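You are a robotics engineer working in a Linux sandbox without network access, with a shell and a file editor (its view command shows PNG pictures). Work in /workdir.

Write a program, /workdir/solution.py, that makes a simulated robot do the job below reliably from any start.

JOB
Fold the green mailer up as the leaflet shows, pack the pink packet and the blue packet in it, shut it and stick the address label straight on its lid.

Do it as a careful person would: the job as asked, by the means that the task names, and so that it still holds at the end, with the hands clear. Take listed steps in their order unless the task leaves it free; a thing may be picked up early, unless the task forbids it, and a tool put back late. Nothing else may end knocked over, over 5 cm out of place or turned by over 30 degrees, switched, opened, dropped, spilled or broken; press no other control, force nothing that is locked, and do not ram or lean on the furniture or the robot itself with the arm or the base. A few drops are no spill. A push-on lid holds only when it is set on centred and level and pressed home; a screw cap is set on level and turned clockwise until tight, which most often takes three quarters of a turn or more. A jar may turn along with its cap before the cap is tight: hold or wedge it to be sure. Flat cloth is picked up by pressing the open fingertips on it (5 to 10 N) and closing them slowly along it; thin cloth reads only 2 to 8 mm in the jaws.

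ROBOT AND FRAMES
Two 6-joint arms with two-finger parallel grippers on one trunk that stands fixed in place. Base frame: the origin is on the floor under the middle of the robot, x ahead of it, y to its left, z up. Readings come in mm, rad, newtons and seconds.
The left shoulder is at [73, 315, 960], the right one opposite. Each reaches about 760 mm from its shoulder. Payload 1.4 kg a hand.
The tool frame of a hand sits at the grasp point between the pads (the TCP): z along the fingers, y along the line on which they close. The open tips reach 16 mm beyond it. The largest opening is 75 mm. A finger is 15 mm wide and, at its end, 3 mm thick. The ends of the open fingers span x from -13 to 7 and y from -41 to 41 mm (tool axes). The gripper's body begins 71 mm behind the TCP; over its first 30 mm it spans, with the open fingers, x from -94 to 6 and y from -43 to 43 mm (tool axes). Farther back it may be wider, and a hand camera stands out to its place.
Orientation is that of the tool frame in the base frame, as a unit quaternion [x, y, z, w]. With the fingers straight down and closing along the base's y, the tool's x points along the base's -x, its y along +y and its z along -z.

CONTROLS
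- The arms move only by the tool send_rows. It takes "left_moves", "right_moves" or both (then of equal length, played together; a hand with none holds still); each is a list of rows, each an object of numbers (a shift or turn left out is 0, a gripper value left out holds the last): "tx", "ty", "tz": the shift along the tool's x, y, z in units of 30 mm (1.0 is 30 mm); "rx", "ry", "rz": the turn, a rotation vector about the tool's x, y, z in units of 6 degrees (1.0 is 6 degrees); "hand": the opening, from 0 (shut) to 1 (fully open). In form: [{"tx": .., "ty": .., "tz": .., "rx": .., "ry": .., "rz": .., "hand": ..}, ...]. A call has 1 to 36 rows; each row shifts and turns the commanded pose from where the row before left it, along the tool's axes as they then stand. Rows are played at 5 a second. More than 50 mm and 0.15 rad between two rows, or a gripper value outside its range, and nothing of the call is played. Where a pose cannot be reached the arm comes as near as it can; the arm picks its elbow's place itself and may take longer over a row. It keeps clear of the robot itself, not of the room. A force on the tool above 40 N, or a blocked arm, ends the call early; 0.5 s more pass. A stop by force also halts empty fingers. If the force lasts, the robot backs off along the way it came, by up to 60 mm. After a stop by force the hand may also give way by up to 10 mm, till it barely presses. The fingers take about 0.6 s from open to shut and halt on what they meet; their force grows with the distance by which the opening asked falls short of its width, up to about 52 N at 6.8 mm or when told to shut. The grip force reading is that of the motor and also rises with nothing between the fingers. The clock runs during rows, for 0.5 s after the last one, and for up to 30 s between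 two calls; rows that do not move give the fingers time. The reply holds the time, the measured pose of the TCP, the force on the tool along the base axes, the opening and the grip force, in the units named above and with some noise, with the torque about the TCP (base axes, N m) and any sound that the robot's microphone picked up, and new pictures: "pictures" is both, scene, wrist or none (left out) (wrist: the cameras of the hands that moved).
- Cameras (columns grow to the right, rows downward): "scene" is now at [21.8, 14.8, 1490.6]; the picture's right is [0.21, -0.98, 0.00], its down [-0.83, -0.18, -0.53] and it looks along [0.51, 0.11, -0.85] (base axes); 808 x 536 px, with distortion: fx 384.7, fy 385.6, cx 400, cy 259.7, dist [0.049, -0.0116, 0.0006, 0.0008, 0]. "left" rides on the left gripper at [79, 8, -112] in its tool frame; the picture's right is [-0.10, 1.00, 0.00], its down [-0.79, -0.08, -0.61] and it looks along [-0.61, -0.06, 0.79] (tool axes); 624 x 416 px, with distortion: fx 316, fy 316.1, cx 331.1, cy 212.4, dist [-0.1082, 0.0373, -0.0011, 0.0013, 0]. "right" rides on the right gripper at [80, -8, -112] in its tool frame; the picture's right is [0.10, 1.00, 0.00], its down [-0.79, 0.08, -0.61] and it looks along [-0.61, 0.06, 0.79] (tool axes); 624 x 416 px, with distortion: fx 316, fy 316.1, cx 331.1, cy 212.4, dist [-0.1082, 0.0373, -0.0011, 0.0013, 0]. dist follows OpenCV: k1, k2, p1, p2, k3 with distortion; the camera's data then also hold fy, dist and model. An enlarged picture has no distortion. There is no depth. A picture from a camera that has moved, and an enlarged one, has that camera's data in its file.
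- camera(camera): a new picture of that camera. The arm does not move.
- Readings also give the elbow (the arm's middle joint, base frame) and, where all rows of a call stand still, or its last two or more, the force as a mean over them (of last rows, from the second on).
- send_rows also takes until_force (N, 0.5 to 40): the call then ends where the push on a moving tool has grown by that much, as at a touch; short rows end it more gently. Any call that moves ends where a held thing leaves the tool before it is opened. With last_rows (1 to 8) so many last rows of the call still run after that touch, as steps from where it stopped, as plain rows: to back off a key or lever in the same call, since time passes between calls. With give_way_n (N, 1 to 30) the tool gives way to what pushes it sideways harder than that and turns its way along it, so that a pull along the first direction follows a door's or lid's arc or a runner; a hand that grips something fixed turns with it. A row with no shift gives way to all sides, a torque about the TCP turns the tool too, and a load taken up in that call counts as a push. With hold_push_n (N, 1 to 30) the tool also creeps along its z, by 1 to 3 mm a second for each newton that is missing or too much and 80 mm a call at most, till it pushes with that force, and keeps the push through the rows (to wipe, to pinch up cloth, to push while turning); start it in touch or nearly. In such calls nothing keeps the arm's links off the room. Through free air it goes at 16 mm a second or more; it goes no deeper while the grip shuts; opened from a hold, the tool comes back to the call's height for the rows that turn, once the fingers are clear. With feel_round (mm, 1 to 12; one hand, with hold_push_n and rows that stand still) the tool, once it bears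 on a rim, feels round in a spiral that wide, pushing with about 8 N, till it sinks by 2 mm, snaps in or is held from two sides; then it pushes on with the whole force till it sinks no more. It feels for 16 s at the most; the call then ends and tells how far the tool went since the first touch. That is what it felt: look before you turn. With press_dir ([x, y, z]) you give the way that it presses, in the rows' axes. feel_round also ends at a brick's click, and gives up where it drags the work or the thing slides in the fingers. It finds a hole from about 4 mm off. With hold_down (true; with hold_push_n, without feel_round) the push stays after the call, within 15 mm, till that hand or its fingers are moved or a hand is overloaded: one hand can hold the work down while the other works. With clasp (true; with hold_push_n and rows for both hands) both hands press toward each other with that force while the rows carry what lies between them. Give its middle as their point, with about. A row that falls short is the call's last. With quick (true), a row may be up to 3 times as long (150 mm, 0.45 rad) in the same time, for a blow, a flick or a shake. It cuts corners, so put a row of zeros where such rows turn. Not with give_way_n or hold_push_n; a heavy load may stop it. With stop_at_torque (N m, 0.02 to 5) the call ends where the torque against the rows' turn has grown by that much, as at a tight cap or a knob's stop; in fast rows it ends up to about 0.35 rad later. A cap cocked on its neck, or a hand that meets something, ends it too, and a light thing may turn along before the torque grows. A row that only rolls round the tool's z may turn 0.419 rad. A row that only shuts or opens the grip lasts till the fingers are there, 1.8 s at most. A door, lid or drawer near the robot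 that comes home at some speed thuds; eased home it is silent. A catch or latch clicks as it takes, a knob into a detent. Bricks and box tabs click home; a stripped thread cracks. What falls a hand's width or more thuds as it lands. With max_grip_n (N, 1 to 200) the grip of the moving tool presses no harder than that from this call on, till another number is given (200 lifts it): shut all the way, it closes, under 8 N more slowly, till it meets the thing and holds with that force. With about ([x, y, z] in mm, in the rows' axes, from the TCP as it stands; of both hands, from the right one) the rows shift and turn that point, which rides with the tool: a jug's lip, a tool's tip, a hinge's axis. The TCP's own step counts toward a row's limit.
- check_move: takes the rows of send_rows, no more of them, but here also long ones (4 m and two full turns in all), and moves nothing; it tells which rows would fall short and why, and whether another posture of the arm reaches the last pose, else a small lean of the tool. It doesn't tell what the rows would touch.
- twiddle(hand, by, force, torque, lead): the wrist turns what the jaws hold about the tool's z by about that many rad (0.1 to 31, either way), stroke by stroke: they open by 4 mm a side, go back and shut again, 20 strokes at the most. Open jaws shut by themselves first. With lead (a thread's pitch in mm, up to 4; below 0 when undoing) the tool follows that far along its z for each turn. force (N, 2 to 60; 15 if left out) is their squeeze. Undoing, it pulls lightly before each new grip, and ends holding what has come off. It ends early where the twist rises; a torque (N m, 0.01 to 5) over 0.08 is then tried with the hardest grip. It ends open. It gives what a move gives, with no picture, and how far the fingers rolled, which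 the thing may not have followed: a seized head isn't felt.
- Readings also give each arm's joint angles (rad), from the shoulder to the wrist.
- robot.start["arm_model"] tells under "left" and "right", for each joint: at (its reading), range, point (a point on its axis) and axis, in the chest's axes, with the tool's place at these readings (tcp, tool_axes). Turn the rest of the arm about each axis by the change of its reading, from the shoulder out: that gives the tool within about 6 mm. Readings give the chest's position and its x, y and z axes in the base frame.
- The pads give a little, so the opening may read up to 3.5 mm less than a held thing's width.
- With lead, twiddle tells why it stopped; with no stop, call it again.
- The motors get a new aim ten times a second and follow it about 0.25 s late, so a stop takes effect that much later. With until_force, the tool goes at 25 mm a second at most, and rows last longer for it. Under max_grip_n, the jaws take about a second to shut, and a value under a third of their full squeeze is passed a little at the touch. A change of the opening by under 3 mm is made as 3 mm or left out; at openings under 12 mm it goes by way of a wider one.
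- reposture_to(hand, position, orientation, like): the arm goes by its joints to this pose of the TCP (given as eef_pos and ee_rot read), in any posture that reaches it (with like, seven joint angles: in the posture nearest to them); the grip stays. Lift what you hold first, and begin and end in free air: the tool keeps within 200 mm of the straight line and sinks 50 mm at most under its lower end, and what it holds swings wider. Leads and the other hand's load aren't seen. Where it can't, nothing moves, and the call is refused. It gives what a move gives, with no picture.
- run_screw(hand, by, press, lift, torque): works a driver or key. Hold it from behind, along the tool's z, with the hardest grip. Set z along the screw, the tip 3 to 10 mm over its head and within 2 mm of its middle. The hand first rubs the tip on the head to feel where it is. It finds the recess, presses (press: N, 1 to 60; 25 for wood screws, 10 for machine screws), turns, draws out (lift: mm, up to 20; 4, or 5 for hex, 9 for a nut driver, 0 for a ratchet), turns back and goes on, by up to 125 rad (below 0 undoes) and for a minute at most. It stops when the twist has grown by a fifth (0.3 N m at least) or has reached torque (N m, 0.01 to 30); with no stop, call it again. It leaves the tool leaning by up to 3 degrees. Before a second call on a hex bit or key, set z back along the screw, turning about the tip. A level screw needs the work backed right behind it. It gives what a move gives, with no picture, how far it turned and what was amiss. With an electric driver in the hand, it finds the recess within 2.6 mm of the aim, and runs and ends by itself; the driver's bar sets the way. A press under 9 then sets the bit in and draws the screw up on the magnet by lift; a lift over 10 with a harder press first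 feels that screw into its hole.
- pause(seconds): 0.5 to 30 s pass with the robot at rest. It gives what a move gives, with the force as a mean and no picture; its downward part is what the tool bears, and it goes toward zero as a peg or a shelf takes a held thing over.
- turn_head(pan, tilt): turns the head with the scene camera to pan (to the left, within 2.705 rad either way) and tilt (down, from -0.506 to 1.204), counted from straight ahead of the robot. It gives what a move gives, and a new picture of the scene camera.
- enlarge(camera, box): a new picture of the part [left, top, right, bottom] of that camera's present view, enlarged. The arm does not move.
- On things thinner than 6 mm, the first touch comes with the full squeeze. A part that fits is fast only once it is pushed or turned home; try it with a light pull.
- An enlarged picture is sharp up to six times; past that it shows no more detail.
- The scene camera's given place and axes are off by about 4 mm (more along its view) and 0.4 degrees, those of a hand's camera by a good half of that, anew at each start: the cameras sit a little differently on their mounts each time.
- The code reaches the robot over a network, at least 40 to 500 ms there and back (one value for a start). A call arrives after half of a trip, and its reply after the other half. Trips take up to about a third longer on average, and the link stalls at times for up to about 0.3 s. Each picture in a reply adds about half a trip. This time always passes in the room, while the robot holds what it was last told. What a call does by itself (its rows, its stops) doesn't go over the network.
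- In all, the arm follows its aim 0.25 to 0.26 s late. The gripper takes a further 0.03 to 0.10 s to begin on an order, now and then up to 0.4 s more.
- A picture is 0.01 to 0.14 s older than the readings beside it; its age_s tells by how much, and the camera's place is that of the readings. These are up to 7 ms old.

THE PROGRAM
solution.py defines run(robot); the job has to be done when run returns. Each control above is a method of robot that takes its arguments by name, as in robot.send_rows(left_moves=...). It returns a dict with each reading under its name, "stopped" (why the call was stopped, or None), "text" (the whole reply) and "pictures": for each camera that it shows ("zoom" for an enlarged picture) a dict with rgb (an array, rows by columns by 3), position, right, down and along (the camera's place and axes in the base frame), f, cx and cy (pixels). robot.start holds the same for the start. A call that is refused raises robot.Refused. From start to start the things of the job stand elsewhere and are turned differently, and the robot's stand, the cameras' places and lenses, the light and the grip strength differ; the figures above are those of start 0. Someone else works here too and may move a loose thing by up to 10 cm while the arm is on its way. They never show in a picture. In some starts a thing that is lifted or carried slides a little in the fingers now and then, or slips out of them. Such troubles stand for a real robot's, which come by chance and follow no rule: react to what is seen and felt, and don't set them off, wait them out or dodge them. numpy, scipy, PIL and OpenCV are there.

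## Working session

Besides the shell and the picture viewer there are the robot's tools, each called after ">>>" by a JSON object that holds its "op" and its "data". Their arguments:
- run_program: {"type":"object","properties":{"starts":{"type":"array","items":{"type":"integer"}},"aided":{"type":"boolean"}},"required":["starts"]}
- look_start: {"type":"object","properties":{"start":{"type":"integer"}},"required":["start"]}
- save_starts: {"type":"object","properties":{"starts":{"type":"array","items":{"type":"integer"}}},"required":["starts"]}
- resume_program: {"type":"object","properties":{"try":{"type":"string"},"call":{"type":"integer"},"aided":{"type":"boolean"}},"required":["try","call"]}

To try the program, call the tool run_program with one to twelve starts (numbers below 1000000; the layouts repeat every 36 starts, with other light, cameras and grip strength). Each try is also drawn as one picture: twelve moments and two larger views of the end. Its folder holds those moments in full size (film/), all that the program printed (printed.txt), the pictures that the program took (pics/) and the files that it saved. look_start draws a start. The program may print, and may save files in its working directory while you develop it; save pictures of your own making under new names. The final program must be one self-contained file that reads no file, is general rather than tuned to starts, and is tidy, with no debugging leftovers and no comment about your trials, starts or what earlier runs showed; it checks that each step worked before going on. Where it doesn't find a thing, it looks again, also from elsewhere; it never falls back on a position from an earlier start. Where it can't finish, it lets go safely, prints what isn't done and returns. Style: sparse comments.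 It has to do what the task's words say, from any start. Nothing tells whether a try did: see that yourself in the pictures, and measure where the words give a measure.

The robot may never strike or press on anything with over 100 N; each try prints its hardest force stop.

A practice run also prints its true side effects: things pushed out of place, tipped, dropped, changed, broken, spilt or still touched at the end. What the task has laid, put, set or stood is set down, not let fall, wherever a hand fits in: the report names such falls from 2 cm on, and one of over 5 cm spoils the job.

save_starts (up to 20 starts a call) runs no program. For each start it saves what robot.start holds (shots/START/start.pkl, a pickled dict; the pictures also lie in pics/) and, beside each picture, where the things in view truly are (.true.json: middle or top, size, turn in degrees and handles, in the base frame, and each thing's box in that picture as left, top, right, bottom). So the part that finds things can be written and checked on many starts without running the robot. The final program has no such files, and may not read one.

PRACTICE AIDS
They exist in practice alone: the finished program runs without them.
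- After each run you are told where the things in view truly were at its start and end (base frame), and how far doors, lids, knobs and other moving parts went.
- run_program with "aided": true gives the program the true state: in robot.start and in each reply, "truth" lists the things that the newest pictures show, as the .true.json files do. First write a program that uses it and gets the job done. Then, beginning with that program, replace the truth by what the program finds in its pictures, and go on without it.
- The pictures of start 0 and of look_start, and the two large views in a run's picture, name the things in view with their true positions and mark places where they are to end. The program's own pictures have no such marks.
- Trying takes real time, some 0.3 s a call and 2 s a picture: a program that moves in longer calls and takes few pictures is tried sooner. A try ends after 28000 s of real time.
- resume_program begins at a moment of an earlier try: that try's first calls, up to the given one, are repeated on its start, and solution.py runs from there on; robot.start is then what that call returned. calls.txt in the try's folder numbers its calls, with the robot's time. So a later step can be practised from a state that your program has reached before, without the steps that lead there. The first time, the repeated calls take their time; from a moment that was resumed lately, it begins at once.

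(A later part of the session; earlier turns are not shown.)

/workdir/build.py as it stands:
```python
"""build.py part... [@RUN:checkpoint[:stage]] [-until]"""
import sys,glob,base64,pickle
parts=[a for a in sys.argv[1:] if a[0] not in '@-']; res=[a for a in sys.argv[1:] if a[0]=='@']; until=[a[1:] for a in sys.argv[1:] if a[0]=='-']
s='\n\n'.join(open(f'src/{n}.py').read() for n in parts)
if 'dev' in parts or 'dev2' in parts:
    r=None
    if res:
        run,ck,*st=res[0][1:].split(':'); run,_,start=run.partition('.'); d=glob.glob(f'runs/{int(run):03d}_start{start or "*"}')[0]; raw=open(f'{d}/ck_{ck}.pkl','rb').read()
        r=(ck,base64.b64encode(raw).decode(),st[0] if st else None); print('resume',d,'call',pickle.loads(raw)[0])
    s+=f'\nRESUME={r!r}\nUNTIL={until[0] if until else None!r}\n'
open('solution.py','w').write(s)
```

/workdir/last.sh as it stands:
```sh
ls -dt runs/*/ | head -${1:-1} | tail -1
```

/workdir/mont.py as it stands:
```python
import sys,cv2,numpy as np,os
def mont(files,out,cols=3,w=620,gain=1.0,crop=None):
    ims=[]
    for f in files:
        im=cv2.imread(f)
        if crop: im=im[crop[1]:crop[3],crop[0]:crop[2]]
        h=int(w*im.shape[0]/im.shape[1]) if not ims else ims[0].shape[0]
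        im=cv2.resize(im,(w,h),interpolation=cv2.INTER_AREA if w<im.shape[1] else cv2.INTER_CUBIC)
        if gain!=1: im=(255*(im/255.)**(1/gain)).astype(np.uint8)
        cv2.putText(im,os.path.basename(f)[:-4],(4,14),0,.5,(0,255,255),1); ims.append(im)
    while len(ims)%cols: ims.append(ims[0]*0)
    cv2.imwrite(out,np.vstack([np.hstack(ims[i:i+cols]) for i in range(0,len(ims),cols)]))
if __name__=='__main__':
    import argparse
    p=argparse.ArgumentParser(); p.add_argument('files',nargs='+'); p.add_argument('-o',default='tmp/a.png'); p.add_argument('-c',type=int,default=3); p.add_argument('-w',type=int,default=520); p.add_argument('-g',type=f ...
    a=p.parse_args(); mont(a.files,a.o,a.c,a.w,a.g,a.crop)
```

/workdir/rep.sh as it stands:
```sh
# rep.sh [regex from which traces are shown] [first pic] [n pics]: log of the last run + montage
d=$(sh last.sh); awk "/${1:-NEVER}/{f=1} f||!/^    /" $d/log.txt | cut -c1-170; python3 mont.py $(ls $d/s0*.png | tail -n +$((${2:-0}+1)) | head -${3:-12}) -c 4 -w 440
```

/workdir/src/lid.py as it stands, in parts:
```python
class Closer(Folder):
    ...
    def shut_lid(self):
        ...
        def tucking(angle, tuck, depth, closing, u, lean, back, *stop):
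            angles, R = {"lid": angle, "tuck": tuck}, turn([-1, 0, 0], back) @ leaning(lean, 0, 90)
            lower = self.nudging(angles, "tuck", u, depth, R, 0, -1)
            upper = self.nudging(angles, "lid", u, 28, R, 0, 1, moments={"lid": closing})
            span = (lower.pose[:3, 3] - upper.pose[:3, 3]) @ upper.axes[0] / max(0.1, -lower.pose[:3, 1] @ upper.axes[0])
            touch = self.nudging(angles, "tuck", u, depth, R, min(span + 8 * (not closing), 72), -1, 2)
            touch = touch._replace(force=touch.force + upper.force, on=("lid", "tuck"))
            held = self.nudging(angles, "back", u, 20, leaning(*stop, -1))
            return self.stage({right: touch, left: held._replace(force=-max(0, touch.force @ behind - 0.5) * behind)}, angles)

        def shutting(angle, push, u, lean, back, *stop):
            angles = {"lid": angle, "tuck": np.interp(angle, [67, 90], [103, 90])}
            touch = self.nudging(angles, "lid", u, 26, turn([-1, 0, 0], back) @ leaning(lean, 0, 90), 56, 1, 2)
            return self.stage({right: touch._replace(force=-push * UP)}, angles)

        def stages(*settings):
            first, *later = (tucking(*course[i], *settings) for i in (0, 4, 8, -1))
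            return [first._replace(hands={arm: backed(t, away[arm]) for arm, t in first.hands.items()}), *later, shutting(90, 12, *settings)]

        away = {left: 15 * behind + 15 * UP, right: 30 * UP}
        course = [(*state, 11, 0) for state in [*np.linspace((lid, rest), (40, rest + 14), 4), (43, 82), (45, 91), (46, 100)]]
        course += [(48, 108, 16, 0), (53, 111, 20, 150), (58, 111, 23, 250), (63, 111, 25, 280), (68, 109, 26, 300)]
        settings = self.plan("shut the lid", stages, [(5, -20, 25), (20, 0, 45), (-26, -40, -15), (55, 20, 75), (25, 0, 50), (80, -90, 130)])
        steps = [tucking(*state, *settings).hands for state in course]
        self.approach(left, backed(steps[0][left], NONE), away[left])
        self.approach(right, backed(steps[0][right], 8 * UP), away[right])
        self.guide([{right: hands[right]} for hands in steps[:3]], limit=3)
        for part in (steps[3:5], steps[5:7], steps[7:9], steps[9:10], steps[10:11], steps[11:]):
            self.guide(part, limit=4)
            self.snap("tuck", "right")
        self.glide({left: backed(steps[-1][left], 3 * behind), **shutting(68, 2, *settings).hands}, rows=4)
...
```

View /workdir/tmp/a.png

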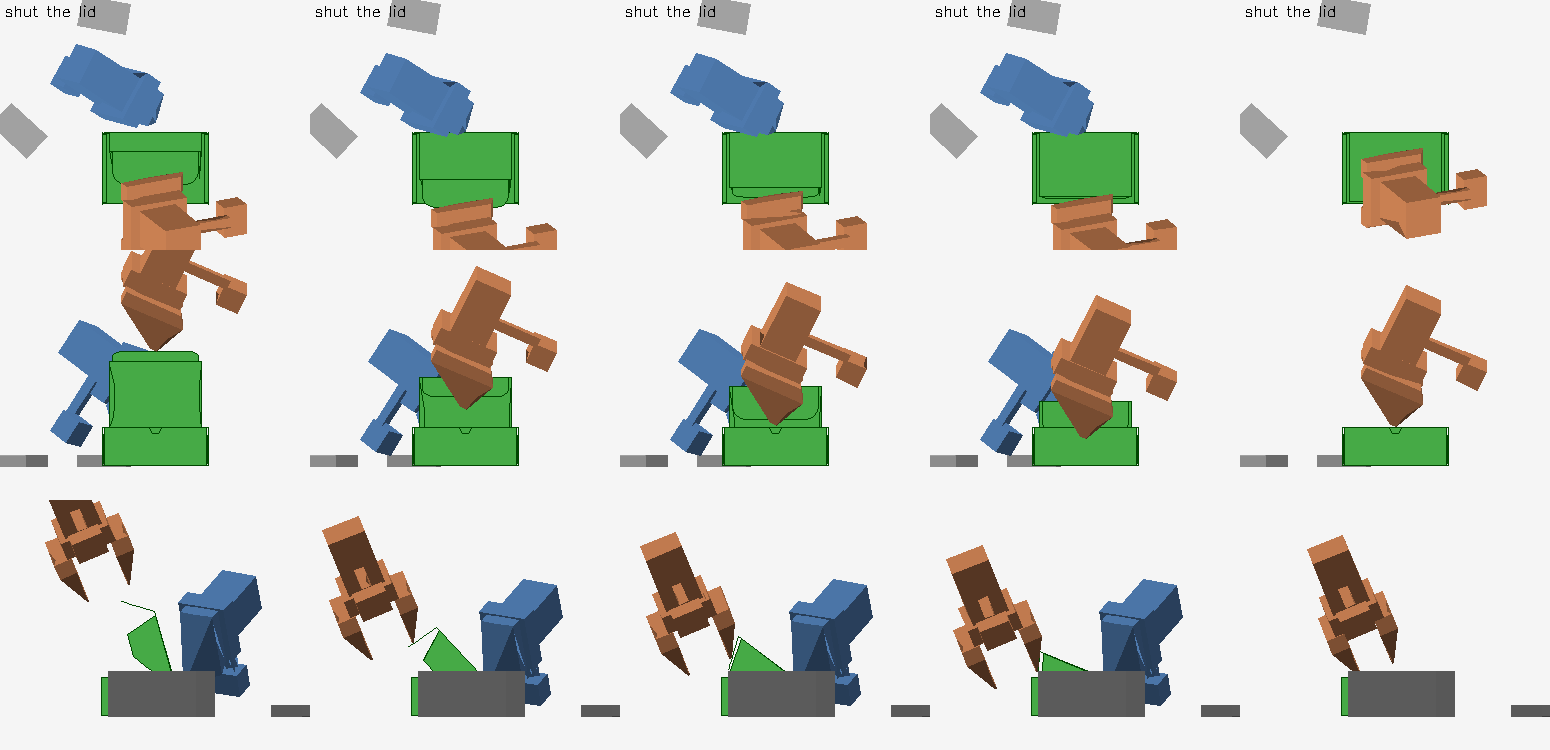

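```bash
cd /workdir && python3 - <<'EOF'
s=open('/workdir/src/lid.py').read()
s=s.replace('depth, R, 0, -1)','depth, R, 0, 1)').replace('28, R, 0, 1,','28, R, 0, -1,').replace('max(0.1, -lower','max(0.1, lower').replace('72), -1, 2)','72), 1, 2)').replace('56, 1, 2)','56, -1, 2)')
s=s.replace("[(5, -20, 25), (20, 0, 45), (-26","[(18, 14, 30), (20, 0, 45), (-26")
open('/workdir/src/lid.py','w').write(s)
EOF
python3 build.py core blank shape plan mover fold lid dev2 cal25 g1 @59:tuck && python3 dry.py shut 2>&1 | grep -v '^  [ F]*[~F]'; cp tmp/a.png tmp/b.png
```

```text
resume runs/059_start25 call 442
plan shut the lid [ 18.2  22.2 -26.   52.9  28.5 122.1] {}
== shut 41 s
== end 41 s
```

>>> {"op": "resume_program", "data": {"try": "runs/059_start25", "call": 442, "aided": true}}

```text
start 25: the program ran to its end; ended at 809 s after 41 calls; force stops 0; side effects: order box lid is still touched; order box flap is still touched; picture: runs/060_start25/film.png
truly, at the start (base frame, mm): green mailer middle [390.0, -9.0, 742.0], turned -90.0 degrees; pink packet middle [367.0, 291.0, 749.0], turned -114.0 degrees; green mailer inside top [394.0, -9.0, 743.0], turned -90.0 degrees; blue packet middle [596.0, 221.0, 749.0], turned 99.0 degrees; address label middle [543.0, -362.0, 815.0], turned -86.0 degrees; green mailer right front ear middle [301.0, -120.0, 742.0], turned to -0.0 degrees (shut 90.0, open 0.0); green mailer right outer wall middle [390.0, -129.0, 742.0], turned to 0.0 degrees (shut 90.0, open 0.0); green mailer right wall top middle [390.0, -163.0, 742.0], turned to -0.0 degrees (shut 90.0, open 0.0); green mailer right inner wall middle [390.0, -198.0, 742.0], turned to -0.0 degrees (shut 90.0, open 0.0); green mailer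 front wall middle [300.0, -9.0, 742.0], turned to -0.0 degrees (shut 90.0, open 0.0); green mailer left front ear middle [301.0, 102.0, 742.0], turned to 0.0 degrees (shut 90.0, open 0.0); green mailer right back ear middle [479.0, -120.0, 742.0], turned to -0.0 degrees (shut 90.0, open 0.0); green mailer left wall top middle [390.0, 146.0, 742.0], turned to -0.0 degrees (shut 90.0, open 0.0); green mailer left outer wall middle [390.0, 111.0, 742.0], turned to 0.0 degrees (shut 90.0, open 0.0); green mailer left inner wall middle [390.0, 181.0, 742.0], turned to -0.0 degrees (shut 90.0, open 0.0); green mailer back wall middle [481.0, -8.0, 742.0], turned to -0.1 degrees (shut 90.0, open 0.0)
truly, at the end (base frame, mm): green mailer middle [397.0, 33.0, 741.0], turned -70.0 degrees; pink packet middle [367.0, 291.0, 749.0], turned -114.0 degrees; blue packet middle [595.0, 222.0, 749.0], turned 98.0 degrees; address label middle [543.0, -362.0, 815.0], turned -86.0 degrees; green mailer tuck flap middle [355.0, 18.0, 831.0], turned to 115.2 degrees (shut 90.0, open 0.0); green mailer back wall middle [452.0, 53.0, 773.0], turned to 91.1 degrees (shut 90.0, open 0.0); green mailer lid middle [404.0, 36.0, 832.0], turned to 60.7 degrees (shut 90.0, open 0.0); green mailer front wall middle [342.0, 13.0, 773.0], turned to 90.5 degrees (shut 90.0, open 0.0); green mailer right lid wing middle [419.0, -39.0, 811.0], turned to 93.4 degrees (shut 90.0, open 0.0); green mailer left lid wing middle [369.0, 99.0, 812.0], turned to 103.2 degrees (shut 90.0, open 0.0); green mailer right wall top middle [426.0, -47.0, 804.0], turned to 92.8 degrees (shut 90.0, open 0.0); green mailer left inner wall middle [370.0, 110.0, 774.0], turned to 89.8 degrees (shut 90.0, open 0.0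); green mailer left wall top middle [368.0, 113.0, 805.0], turned to 89.5 degrees (shut 90.0, open 0.0); green mailer left outer wall middle [367.0, 117.0, 773.0], turned to 89.6 degrees (shut 90.0, open 0.0); green mailer right front ear middle [396.0, -58.0, 771.0], turned to 89.5 degrees (shut 90.0, open 0.0); green mailer right inner wall middle [425.0, -43.0, 773.0], turned to 86.6 degrees (shut 90.0, open 0.0)
truly, parts that move: green mailer right front ear turns from 90 (shut) to 0 (open) degrees: -0 at the start, -0 to 89.5 on the way, 89.5 at the end; green mailer right outer wall turns from 90 (shut) to 0 (open) degrees: 0 at the start, 0 to 89.6 on the way, 89.6 at the end; green mailer right wall top turns from 90 (shut) to 0 (open) degrees: -0 at the start, -0 to 92.9 on the way, 92.8 at the end; green mailer right inner wall turns from 90 (shut) to 0 (open) degrees: -0 at the start, -0 to 86.6 on the way, 86.6 at the end; green mailer front wall turns from 90 (shut) to 0 (open) degrees: -0 at the start, -0 to 90.6 on the way, 90.5 at the end; green mailer left front ear turns from 90 (shut) to 0 (open) degrees: 0 at the start, 0 to 89.5 on the way, 89.5 at the end; green mailer right back ear turns from 90 (shut) to 0 (open) degrees: -0 at the start, -0 to -0 on the way, -0 at the end; green mailer left wall top turns from 90 (shut) to 0 (open) degrees: -0 at the start, -0 to 89.6 on the way, 89.5 at the end
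```

```bash
cd /workdir && sh rep.sh NEVER 1 12
```

```text
* look t 764.9 green [389, 48, 741] -66 tilt 0 Lbe=90 Lfe=90 Li=90 Lo=90 Lt=90 Lw=104 Rw=94 back=91 front=90 lid=14 tuck=57 open [59.6, 0.0]
plan shut the lid [ 18.5  20.  -26.   52.   28.8 109.8] {}
* tuck t 787.7 green [398, 32, 741] -72 tilt 0 Li=90 Lo=90 Lt=90 Lw=103 Ri=87 Rt=93 Rw=93 back=91 front=90 lid=44 tuck=82 open [0.0, 56.6]
* tuck t 793.4 green [398, 33, 741] -72 tilt 0 Li=90 Lo=90 Lt=90 Lw=103 Ri=87 Rt=93 Rw=93 back=91 front=90 lid=46 tuck=102 open [0.0, 56.6]
* tuck t 800.4 green [397, 34, 741] -71 tilt 0 Li=90 Lo=90 Lt=90 Lw=103 Ri=87 Rt=93 Rw=93 back=91 front=90 lid=54 tuck=112 open [0.0, 41.4]
* tuck t 806.0 green [397, 33, 741] -70 tilt 0 Li=90 Lo=90 Lt=90 Lw=103 Rfe=90 Rt=93 Rw=93 back=91 front=90 lid=57 tuck=114 open [0.0, 41.7]
!! 808.3 stopped in row 1 (right hand): the held thing left the tool; the commanded pose is now the measured one
FAILED a hand was stopped
* failed t 808.3 green [397, 33, 741] -70 tilt 0 Li=90 Lo=90 Lt=90 Lw=103 Rfe=90 Ri=87 Rt=93 Rw=93 back=91 front=90 lid=61 tuck=115 open [0.0, 41.7]
== ck end call 483 t 808.3 real 244
```

View /workdir/tmp/a.png

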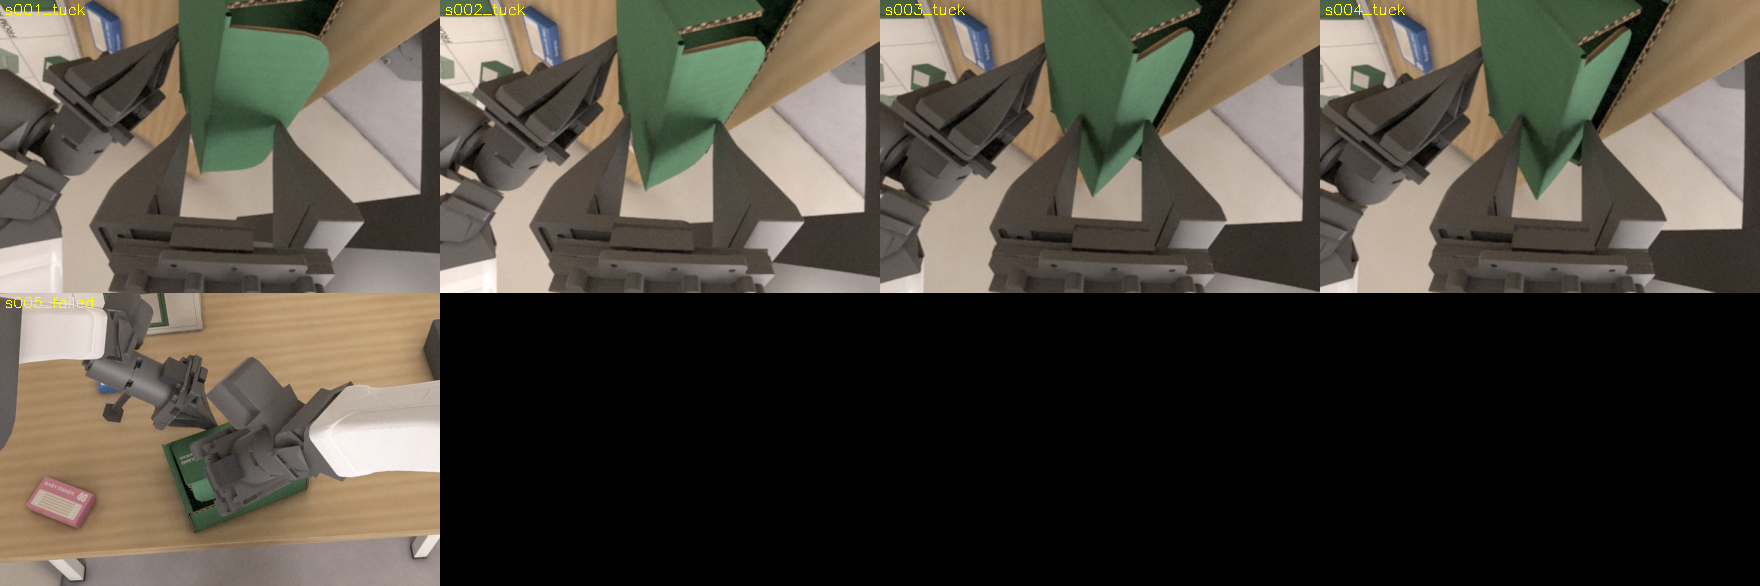

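```bash
cd /workdir && ls && wc -l src/*.py
```

```text
build.py
calib0.py
calib1.py
calib2.py
calib3.py
calib4.py
calib5.py
dry.py
fit25.py
gen_cal.py
kin.py
last.sh
mont.py
pics
rect.py
rep.sh
runs
scan.py
shots
solution.py
src
start0
stiff.py
summ.py
tmp
    80 src/blank.py
     5 src/cal25.py
   370 src/core.py
    74 src/dev.py
    78 src/dev2.py
    15 src/e1.py
    44 src/e10.py
    23 src/e11.py
    52 src/e12.py
    20 src/e2.py
    22 src/e3.py
    29 src/e4.py
    57 src/e5.py
    13 src/e6.py
    35 src/e7.py
    18 src/e8.py
    23 src/e9.py
    82 src/ex.py
    14 src/f1.py
   267 src/fold.py
    21 src/g1.py
   170 src/lid.py
   129 src/mover.py
    95 src/plan.py
    58 src/shape.py
    39 src/t0.py
    14 src/x1.py
  1847 total
```

```bash
cd /workdir && cat src/core.py src/blank.py
```

```text
import math
from collections import namedtuple
from functools import lru_cache, partial

import cv2
import numpy as np
from scipy.optimize import least_squares
from scipy.sparse.csgraph import dijkstra
from scipy.spatial import ConvexHull
from scipy.spatial.transform import Rotation

TABLE = 740.0
DOWN = np.diag([-1.0, 1.0, -1.0])
Q_LOW = np.array([-2.58, -1.535, 0.035, -1.535, 0.035, -2.059])
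Q_HIGH = np.array([3.01, 2.059, 3.054, 1.535, 3.106, 2.059])
LAG = np.radians([0.17, 0.5, 0.36, 0.23, 0.34, 0.3])
STIFFNESS = np.array([80.0, 80.0, 80.0, 10.0, 10.0, 10.0])
FLEX = np.radians([0.04, 0.04, 0.04, 0.33, 0.35, 0.1])
TIP = np.array([1.0, 0.0, 14.5])
UP = np.array([0.0, 0.0, 1.0])
NONE = np.zeros(3)
WIDEST = 75.0


class Failed(Exception):
    pass


def sin(degrees):
    return math.sin(math.radians(degrees))


def cos(degrees):
    return math.cos(math.radians(degrees))


def cross(a, b):
    return np.array([a[1] * b[2] - a[2] * b[1], a[2] * b[0] - a[0] * b[2], a[0] * b[1] - a[1] * b[0]])


def unit(v):
    v = np.asarray(v, float)
    return v / np.linalg.norm(v, axis=-1, keepdims=True)


def rot_x(a):
    c, s = math.cos(a), math.sin(a)
    return np.array([[1, 0, 0], [0, c, -s], [0, s, c]])


def rot_y(a):
    c, s = math.cos(a), math.sin(a)
    return np.array([[c, 0, s], [0, 1, 0], [-s, 0, c]])


def rot_z(a):
    c, s = math.cos(a), math.sin(a)
    return np.array([[c, -s, 0], [s, c, 0], [0, 0, 1]])


def rot_exp(v):
    return cv2.Rodrigues(np.asarray(v, float))[0]


def rot_log(R):
    return Rotation.from_matrix(R).as_rotvec()


def frame(R=None, p=(0, 0, 0)):
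    T = np.eye(4)
    if R is not None:
        T[:3, :3] = R
    T[:3, 3] = p
    return T


def inverse(T):
    return frame(T[:3, :3].T, -T[:3, :3].T @ T[:3, 3])


def apply(T, p):
    return np.asarray(p, float) @ T[:3, :3].T + T[:3, 3]


def nudge(x, about=(0, 0, 0)):
    R = rot_exp(x[3:6])
    return frame(R, x[:3] + np.asarray(about) - R @ about)


def shifted(T, d):
    return frame(T[:3, :3], T[:3, 3] + d)


def blend(A, B, s):
    R = A[:3, :3] @ rot_exp(s * rot_log(A[:3, :3].T @ B[:3, :3]))
    return frame(R, A[:3, 3] + s * (B[:3, 3] - A[:3, 3]))


def gap(A, B):
    c = (np.trace(A[:3, :3].T @ B[:3, :3]) - 1) / 2
    return np.linalg.norm(B[:3, 3] - A[:3, 3]), math.acos(min(1.0, max(-1.0, c)))


def wrap(a):
    return (a + math.pi) % (2 * math.pi) - math.pi


def attitude(yaw=0.0, pitch=0.0, roll=0.0):
    """Fingers down at zero; pitch swings them along the heading, roll to its left (degrees)."""
    return rot_z(math.radians(yaw)) @ rot_y(-math.radians(pitch)) @ rot_x(math.radians(roll)) @ DOWN


class Arm:
    """Kinematics of one arm, with the errors between its readings and its true pose."""

    def __init__(self, name):
        self.name = name
        self.side = 1 if name == "left" else -1
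        self.shoulder = np.array([60.0, 300.0 * self.side, 960.0])
        self.offset = np.zeros(6)
        self.base = np.eye(4)
        self.mount = np.eye(4)
        self.trim = np.zeros(6)
        self.way = np.zeros(6)
        self.lead = np.zeros(6)
        self.grip = 1.0
        self.q = self.aim = self.sent = None

    def links(self, q):
        s = self.side
        yaw = rot_z(-s * q[0])
        shoulder = self.shoulder + yaw @ [20, 0, 0]
        elbow = shoulder + yaw @ rot_y(q[1]) @ [0, 0, 264]
        wrist = elbow + yaw @ rot_y(q[1] + q[2]) @ [-60, 0, 245]
        R = yaw @ rot_y(q[1] + q[2] + q[3] - math.pi)
        knuckle = wrist - 74 * R[:, 2]
        R = R @ rot_x(s * (q[4] - math.pi / 2)) @ rot_z(s * q[5]) @ DOWN
        return frame(R, knuckle + R @ [44, 0, 166.3]), np.array([shoulder, elbow, wrist, knuckle])

    def joints_for(self, T):
        s = self.side
        d = apply(T, [-44, 0, -166.3]) - self.shoulder
        heading = math.atan2(d[1], d[0])
        M = rot_z(-heading) @ T[:3, :3] @ DOWN
        tilt = math.atan2(M[0, 2], M[2, 2])
        r = math.hypot(d[0], d[1]) - 20 + 74 * math.sin(tilt)
        z = d[2] + 74 * math.cos(tilt)
        reach, fore = math.hypot(r, z), math.hypot(245, 60)
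        bend = math.acos(max(-1.0, min(1.0, (reach ** 2 - 264 ** 2 - fore ** 2) / (2 * 264 * fore))))
        q2 = math.atan2(r, z) - math.atan2(fore * math.sin(bend), 264 + fore * math.cos(bend))
        q3 = bend + math.atan2(60, 245)
        return np.array([-s * heading, q2, q3, tilt + math.pi - q2 - q3,
                         math.pi / 2 - s * math.asin(M[1, 2]), s * math.atan2(M[1, 0], M[1, 1])])

    def sag(self, q):
        T, (shoulder, elbow, wrist, knuckle) = self.links(q)
        out = np.array([math.cos(q[0]), -self.side * math.sin(q[0]), 0])
        mass = apply(T, [-35, 0, -105])
        lever = mass - knuckle
        weight = np.array([-lever[1], lever[0], 0]) * 0.00687
        turn = cross([-out[1], out[0], 0], wrist - knuckle) * self.side / 74
        g = np.array([0, (5.5 * elbow + 16.5 * wrist + 3.4 * knuckle + 6.9 * mass - 32.3 * shoulder) @ out / 1000 + 1.4,
                      0, (5.6 * knuckle + 6.87 * mass - 12.47 * wrist) @ out / 1000,
                      weight @ turn, -self.side * weight @ T[:3, 2]])
        return np.radians(g * [0, 0.04, 0, 0.33, 0.35, 0.1] + np.tanh(g / 0.03) * [0, 0, 0, 0.09, 0.05, 0.15])

    def true_pose(self, q, way=0.0):
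        return self.base @ self.links(q + self.offset + self.sag(q) - [0.0023 * way, 0, 0, 0, 0, 0])[0]

    def solve(self, T):
        q = self.joints_for(inverse(self.base) @ T) - self.offset
        return q - self.sag(q)

    def levers(self, q, at=TIP):
        """Joint torques (N m) per newton at a tool point."""
        T, (shoulder, elbow, wrist, knuckle) = self.links(q)
        s, p = self.side, apply(T, at)
        across = np.array([s * math.sin(q[0]), math.cos(q[0]), 0])
        axes = [[0, 0, -s], across, across, across, s * cross(across, wrist - knuckle) / 74, -s * T[:3, 2]]
        return cross(np.transpose(axes), (p - [self.shoulder, shoulder, elbow, wrist, knuckle, knuckle]).T).T / 1000

    def lean(self, q, force, at=TIP):
        """How far the command must lead the joints for the tool point to exert this force."""
        return self.levers(q, at) @ force * (1 / STIFFNESS + FLEX)

    def exerted(self, at=TIP):
        """The force that a tool point exerts, judged by how far the joints trail their command."""
        trail = (self.joints_for(self.sent) - self.q) / LAG
        return np.linalg.lstsq(self.levers(self.q, at) / (STIFFNESS * LAG)[:, None], trail, rcond=None)[0]

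    def shortfall(self, at=TIP):
        """The further force at a tool point that would bring it to its goal."""
        return np.linalg.solve(self.give(at) + np.eye(3), self.miss(at))

    def give(self, at=TIP):
        """How far (mm) a tool point yields to each newton."""
        J = self.levers(self.q, at)
        return 1000 * J.T @ (J / STIFFNESS[:, None])

    def miss(self, at=TIP):
        return apply(self.goal, at) - apply(self.pose, at)

    def slack(self, q):
        """Distance (rad) to the nearest joint limit or to the stretched elbow."""
        return min((q - Q_LOW).min(), (Q_HIGH - q).min(), q[2] - 0.4)

    def check(self, qs):
        worst = min(qs, key=self.slack)
        if self.slack(worst) < -0.02:
            raise Failed(f"the {self.name} arm does not reach (joints {np.round(worst, 2).tolist()})")
        return qs

    @property
    def pose(self):
        load = (self.aim + self.lead - self.q) * STIFFNESS * self.lead.any()
        return self.true_pose(self.q - FLEX * load, self.way[0])

    @property
    def goal(self):
        return self.true_pose(self.aim)


class Body:
    """The robot, commanded in true poses."""

    clicks = 0

    def __init__(self, robot):
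        self.robot = robot
        self.left, self.right = self.arms = Arm("left"), Arm("right")
        self.take(robot.start)
        for arm in self.arms:
            self.resync(arm)

    def take(self, reply):
        self.reply = reply
        self.clicks += str(reply.get("heard")).count("click")
        for arm in self.arms:
            n = arm.name
            if n + "_eef_pos" not in reply:
                continue
            arm.read = frame(Rotation.from_quat(reply[n + "_ee_rot"]).as_matrix(), reply[n + "_eef_pos"])
            arm.q = np.array(reply[n + "_joint angles"])[[0, 1, 3, 4, 5, 6]]
            arm.force = np.array(reply.get(n + "_mean force", reply[n + "_wrist_force"]))
            arm.opening = reply[n + "_opening"]
        return reply

    def resync(self, arm):
        arm.sent, arm.aim, arm.trim, arm.lead = arm.read.copy(), arm.q.copy(), np.zeros(6), np.zeros(6)

    def rows(self, arm, steps):
        out = []
        for q, grip, lead in steps:
            arm.way = np.clip(arm.way + (q - arm.aim) / 0.004, -1, 1)
            arm.trim = arm.trim * np.exp(-np.abs(q - arm.aim) / 0.05)
            arm.aim, arm.lead = q, lead
            T = arm.links(q + arm.trim + LAG * arm.way + lead)[0]
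            step = inverse(arm.sent) @ T
            arm.sent = T
            values = np.r_[step[:3, 3] / 30, np.degrees(rot_log(step[:3, :3])) / 6]
            row = dict(zip(("tx", "ty", "tz", "rx", "ry", "rz"), values.tolist()))
            if grip is not None:
                row["hand"] = arm.grip = float(grip)
            out.append(row)
        return out

    def parted(self, paths, grips, leads):
        """Each arm's (joints, grip, lead) row by row, with long steps cut up."""
        n = len(next(iter(paths.values())))
        steps = {a: [(a.aim, None, a.lead)] for a in paths}
        for i in range(n):
            ends = {a: (qs[i], leads[a][i] if a in leads else a.lead) for a, qs in paths.items()}
            starts = {a: steps[a][-1] for a in paths}
            sizes = [gap(a.links(starts[a][0] + starts[a][2])[0], a.links(q + lead)[0]) for a, (q, lead) in ends.items()]
            swings = [np.abs(q - starts[a][0]).max() / 0.2 for a, (q, _) in ends.items()]
            parts = math.ceil(max(1, *swings, *(max(d / 36, turn / 0.11) for d, turn in sizes)))
            for arm, (q, lead) in ends.items():
                q0, _, lead0 = starts[arm]
                grip = grips[arm][i] if np.ndim(grips.get(arm)) else grips.get(arm)
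                steps[arm] += [(q0 + (q - q0) * k / parts, grip, lead0 + (lead - lead0) * k / parts)
                               for k in range(1, parts + 1)]
        return {a: rows[1:] for a, rows in steps.items()}

    def play(self, paths, grips=None, leads=None, **options):
        """Play joint paths of equal length, one per arm."""
        steps = self.parted(paths, grips or {}, leads or {})
        for i in range(0, len(next(iter(steps.values()))), 36):
            moves = {a.name + "_moves": self.rows(a, rows[i:i + 36]) for a, rows in steps.items()}
            reply = self.take(self.robot.send_rows(**moves, **options))
            if reply["stopped"] or "out of reach" in reply["text"]:
                for arm in paths:
                    self.resync(arm)
                return False
        return True

    def push(self, arm, poses, force, at=TIP, step=30.0, rows=4, grip=None):
        """Follow the poses while the force exerted at the tool point goes over to this one."""
        qs = self.line(arm, poses, step, 0.1) if poses else [arm.aim]
        qs += qs[-1:] * (rows - len(qs))
        share = [min(1.0, (i + 1) / rows) for i in range(len(qs))]
        leads = [(1 - s) * arm.lead + s * arm.lean(q, np.asarray(force, float), at) for q, s in zip(qs, share)]
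        return self.play({arm: qs}, {arm: grip}, {arm: leads})

    def steer(self, arm, poses, forces, at=TIP, grip=None):
        """Follow the poses, one a row, exerting these forces at the tool point."""
        qs = [arm.solve(T) for T in poses]
        arm.check(qs)
        return self.play({arm: qs}, {arm: grip}, {arm: [arm.lean(q, f, at) for q, f in zip(qs, forces)]})

    def stride(self, arm, T, force, at=TIP, rows=2, grip=None):
        """Go over to this pose and this force at the tool point in a few rows."""
        q, = arm.check([arm.solve(T)])
        lead, shares = arm.lean(q, np.asarray(force, float), at), np.arange(1, rows + 1) / rows
        return self.play({arm: [arm.aim + s * (q - arm.aim) for s in shares]}, {arm: grip},
                         {arm: [arm.lead + s * (lead - arm.lead) for s in shares]})

    def line(self, arm, poses, step, turn):
        """Joint path through the poses in straight pieces."""
        out, last = [], arm.goal
        for T in poses:
            d, a = gap(last, T)
            n = max(1, math.ceil(max(d / step, a / turn)))
            out += [arm.solve(blend(last, T, (i + 1) / n)) for i in range(n)]
            last = T
        return arm.check(out)

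    def move(self, arm, poses, step=30.0, turn=0.12, grip=None, **options):
        poses = [poses] if isinstance(poses, np.ndarray) else poses
        return self.play({arm: self.line(arm, poses, step, turn)}, {arm: grip}, **options)

    def sweep(self, arm, q, start=None):
        """Joint path that is straight in joint space."""
        start = arm.aim if start is None else start
        n = max(1, math.ceil(np.abs(q - start).max() / 0.1))
        while True:
            qs = [start + (q - start) * i / n for i in range(n + 1)]
            poses = [arm.links(k)[0] for k in qs]
            if all(d < 38 and a < 0.115 for d, a in map(gap, poses, poses[1:])):
                return qs[1:]
            n += 1 + n // 6

    def swing(self, targets, grips=None):
        paths = {a: self.sweep(a, q) for a, q in targets.items()}
        n = max(map(len, paths.values()))
        return self.play({a: p + p[-1:] * (n - len(p)) for a, p in paths.items()}, grips)

    def hold(self, arm, rows=1, grip=None, **options):
        return self.play({arm: [arm.aim] * rows}, {arm: grip}, **options)

    def settle(self, *arms, tolerance=1.0, tries=4):
        """Work the joints against their friction until the free hands stand where they were sent."""
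        for _ in range(tries):
            late = [a for a in arms if gap(a.true_pose(a.q), a.goal)[0] > tolerance]
            if not late:
                break
            for arm in late:
                miss = arm.aim - arm.q
                off, way = np.abs(miss) > 0.0012, np.sign(miss)
                further = off & (arm.way * way > 0.9)
                arm.trim = np.clip(np.where(further, arm.trim + 0.8 * miss, arm.trim * np.where(off, 0.5, 1)), -0.02, 0.02)
                arm.way = np.where(off, way, arm.way)
            self.play({a: [a.aim] for a in late})


def aimed(point, z, x, at=TIP):
    """Pose with the fingers along z, the camera side toward x and the tool point `at` on point."""
    z = unit(z)
    x = unit(np.asarray(x, float) - np.dot(x, z) * z)
    R = np.column_stack([x, cross(z, x), z])
    return frame(R, np.asarray(point, float) - R @ at)
def mirrored(points):
    return [(-u, v) for u, v in points][::-1]


def symmetric(points):
    return points + mirrored(points)


def blank_panels():
    """Panels by name: parent, a point on the crease, the direction away from it, and the outline."""
    ear = [(85.4, 62.7), (136, 62.7), (139.5, 65.6), (139.5, 104.3), (115.3, 118), (85.4, 120.5)]
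    panels = {
        "base": (None, (0, 0), (0, 0), symmetric([(88.5, -59), (88.5, 59)])),
        "front": ("base", (0, -59), (0, -1),
                  symmetric([(5.2, -113.1), (9.1, -117), (10.5, -122.2), (85.4, -122.2), (85.4, -59)])),
        "back": ("base", (0, 59), (0, 1), symmetric([(85.4, 59), (85.4, 122)])),
        "lid": ("back", (0, 122), (0, 1), symmetric([(77.3, 122), (77.3, 236.4)])),
        "tuck": ("lid", (0, 236.4), (0, 1),
                 symmetric([(72, 236.4), (72, 271.5), (70.2, 279.8), (65.8, 286.9), (59, 291.8), (50.5, 293.4)])),
    }
    right = {
        "front ear": ("front", 85.4, [(u, -v) for u, v in ear][::-1]),
        "back ear": ("back", 85.4, ear),
        "wing": ("lid", 77.3, [(77.3, 124), (93.7, 130.8), (104, 138.4), (117, 152.8), (130.7, 173.5),
                               (130.7, 211.6), (77.3, 229.6)]),
        "outer": ("base", 88.5, [(88.5, -60.1), (151.3, -60.1), (151.3, 60.1), (88.5, 60.1)]),
        "top": ("outer", 151.3, [(151.3, -56.1), (158, -56.1), (158, 56.1), (151.3, 56.1)]),
        "inner": ("top", 158, [(158, -56), (219.1, -53), (219.1, 53), (158, 56)]),
    }
    for s in (1, -1):
        for name, (parent, u, outline) in right.items():
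            parent = (parent, s) if parent in right else parent
            panels[name, s] = (parent, (s * u, 0), (s, 0), outline if s > 0 else mirrored(outline))
    return panels


PANELS = blank_panels()
CARD = 3.0


@lru_cache(4096)
def creased(name, angle):
    _, point, away, _ = PANELS[name]
    return nudge(np.array([0, 0, 0, away[1], -away[0], 0]) * math.radians(angle), np.array([*point, CARD / 2]))


def panel_pose(name, angles):
    """A panel's move from its place in the flat blank, for crease angles in degrees."""
    parent = PANELS[name][0]
    return panel_pose(parent, angles) @ creased(name, angles.get(name, 0.0)) if parent else np.eye(4)


def folded(angles):
    return {name: panel_pose(name, angles) for name in PANELS}


def crease_line(name, angles):
    """A point on a crease, and the axis about which it folds."""
    _, point, away, _ = PANELS[name]
    T = panel_pose(name, angles)
    return apply(T, [*point, CARD / 2]), T[:3, :3] @ [away[1], -away[0], 0]


@lru_cache(None)
def panel_size(name):
    """A panel's length along its crease, and its width from there."""
    _, point, away, outline = PANELS[name]
    out = (np.array(outline) - point) @ away
    return np.ptp(np.array(outline)[out < 0.1] @ away[::-1]), out.max()


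def crease_moment(name, angle, rest):
    """The moment (N mm) that holds a crease at this angle."""
    spring = max(12.0, 0.44 * abs(angle) + 5, 0.8 * abs(rest) + 9)
    ears = np.interp(angle, [135, 143], [0, 250]) if name in ("front", "back") else 0
    return ears + 1.35 * panel_size(name)[0] * min(1.0, max(-1.0 if rest < 10 else -0.2, (angle - rest) / spring))


def sprung_back(angle):
    return math.copysign(max(0.0, 0.56 * abs(angle) - 5), angle)
```

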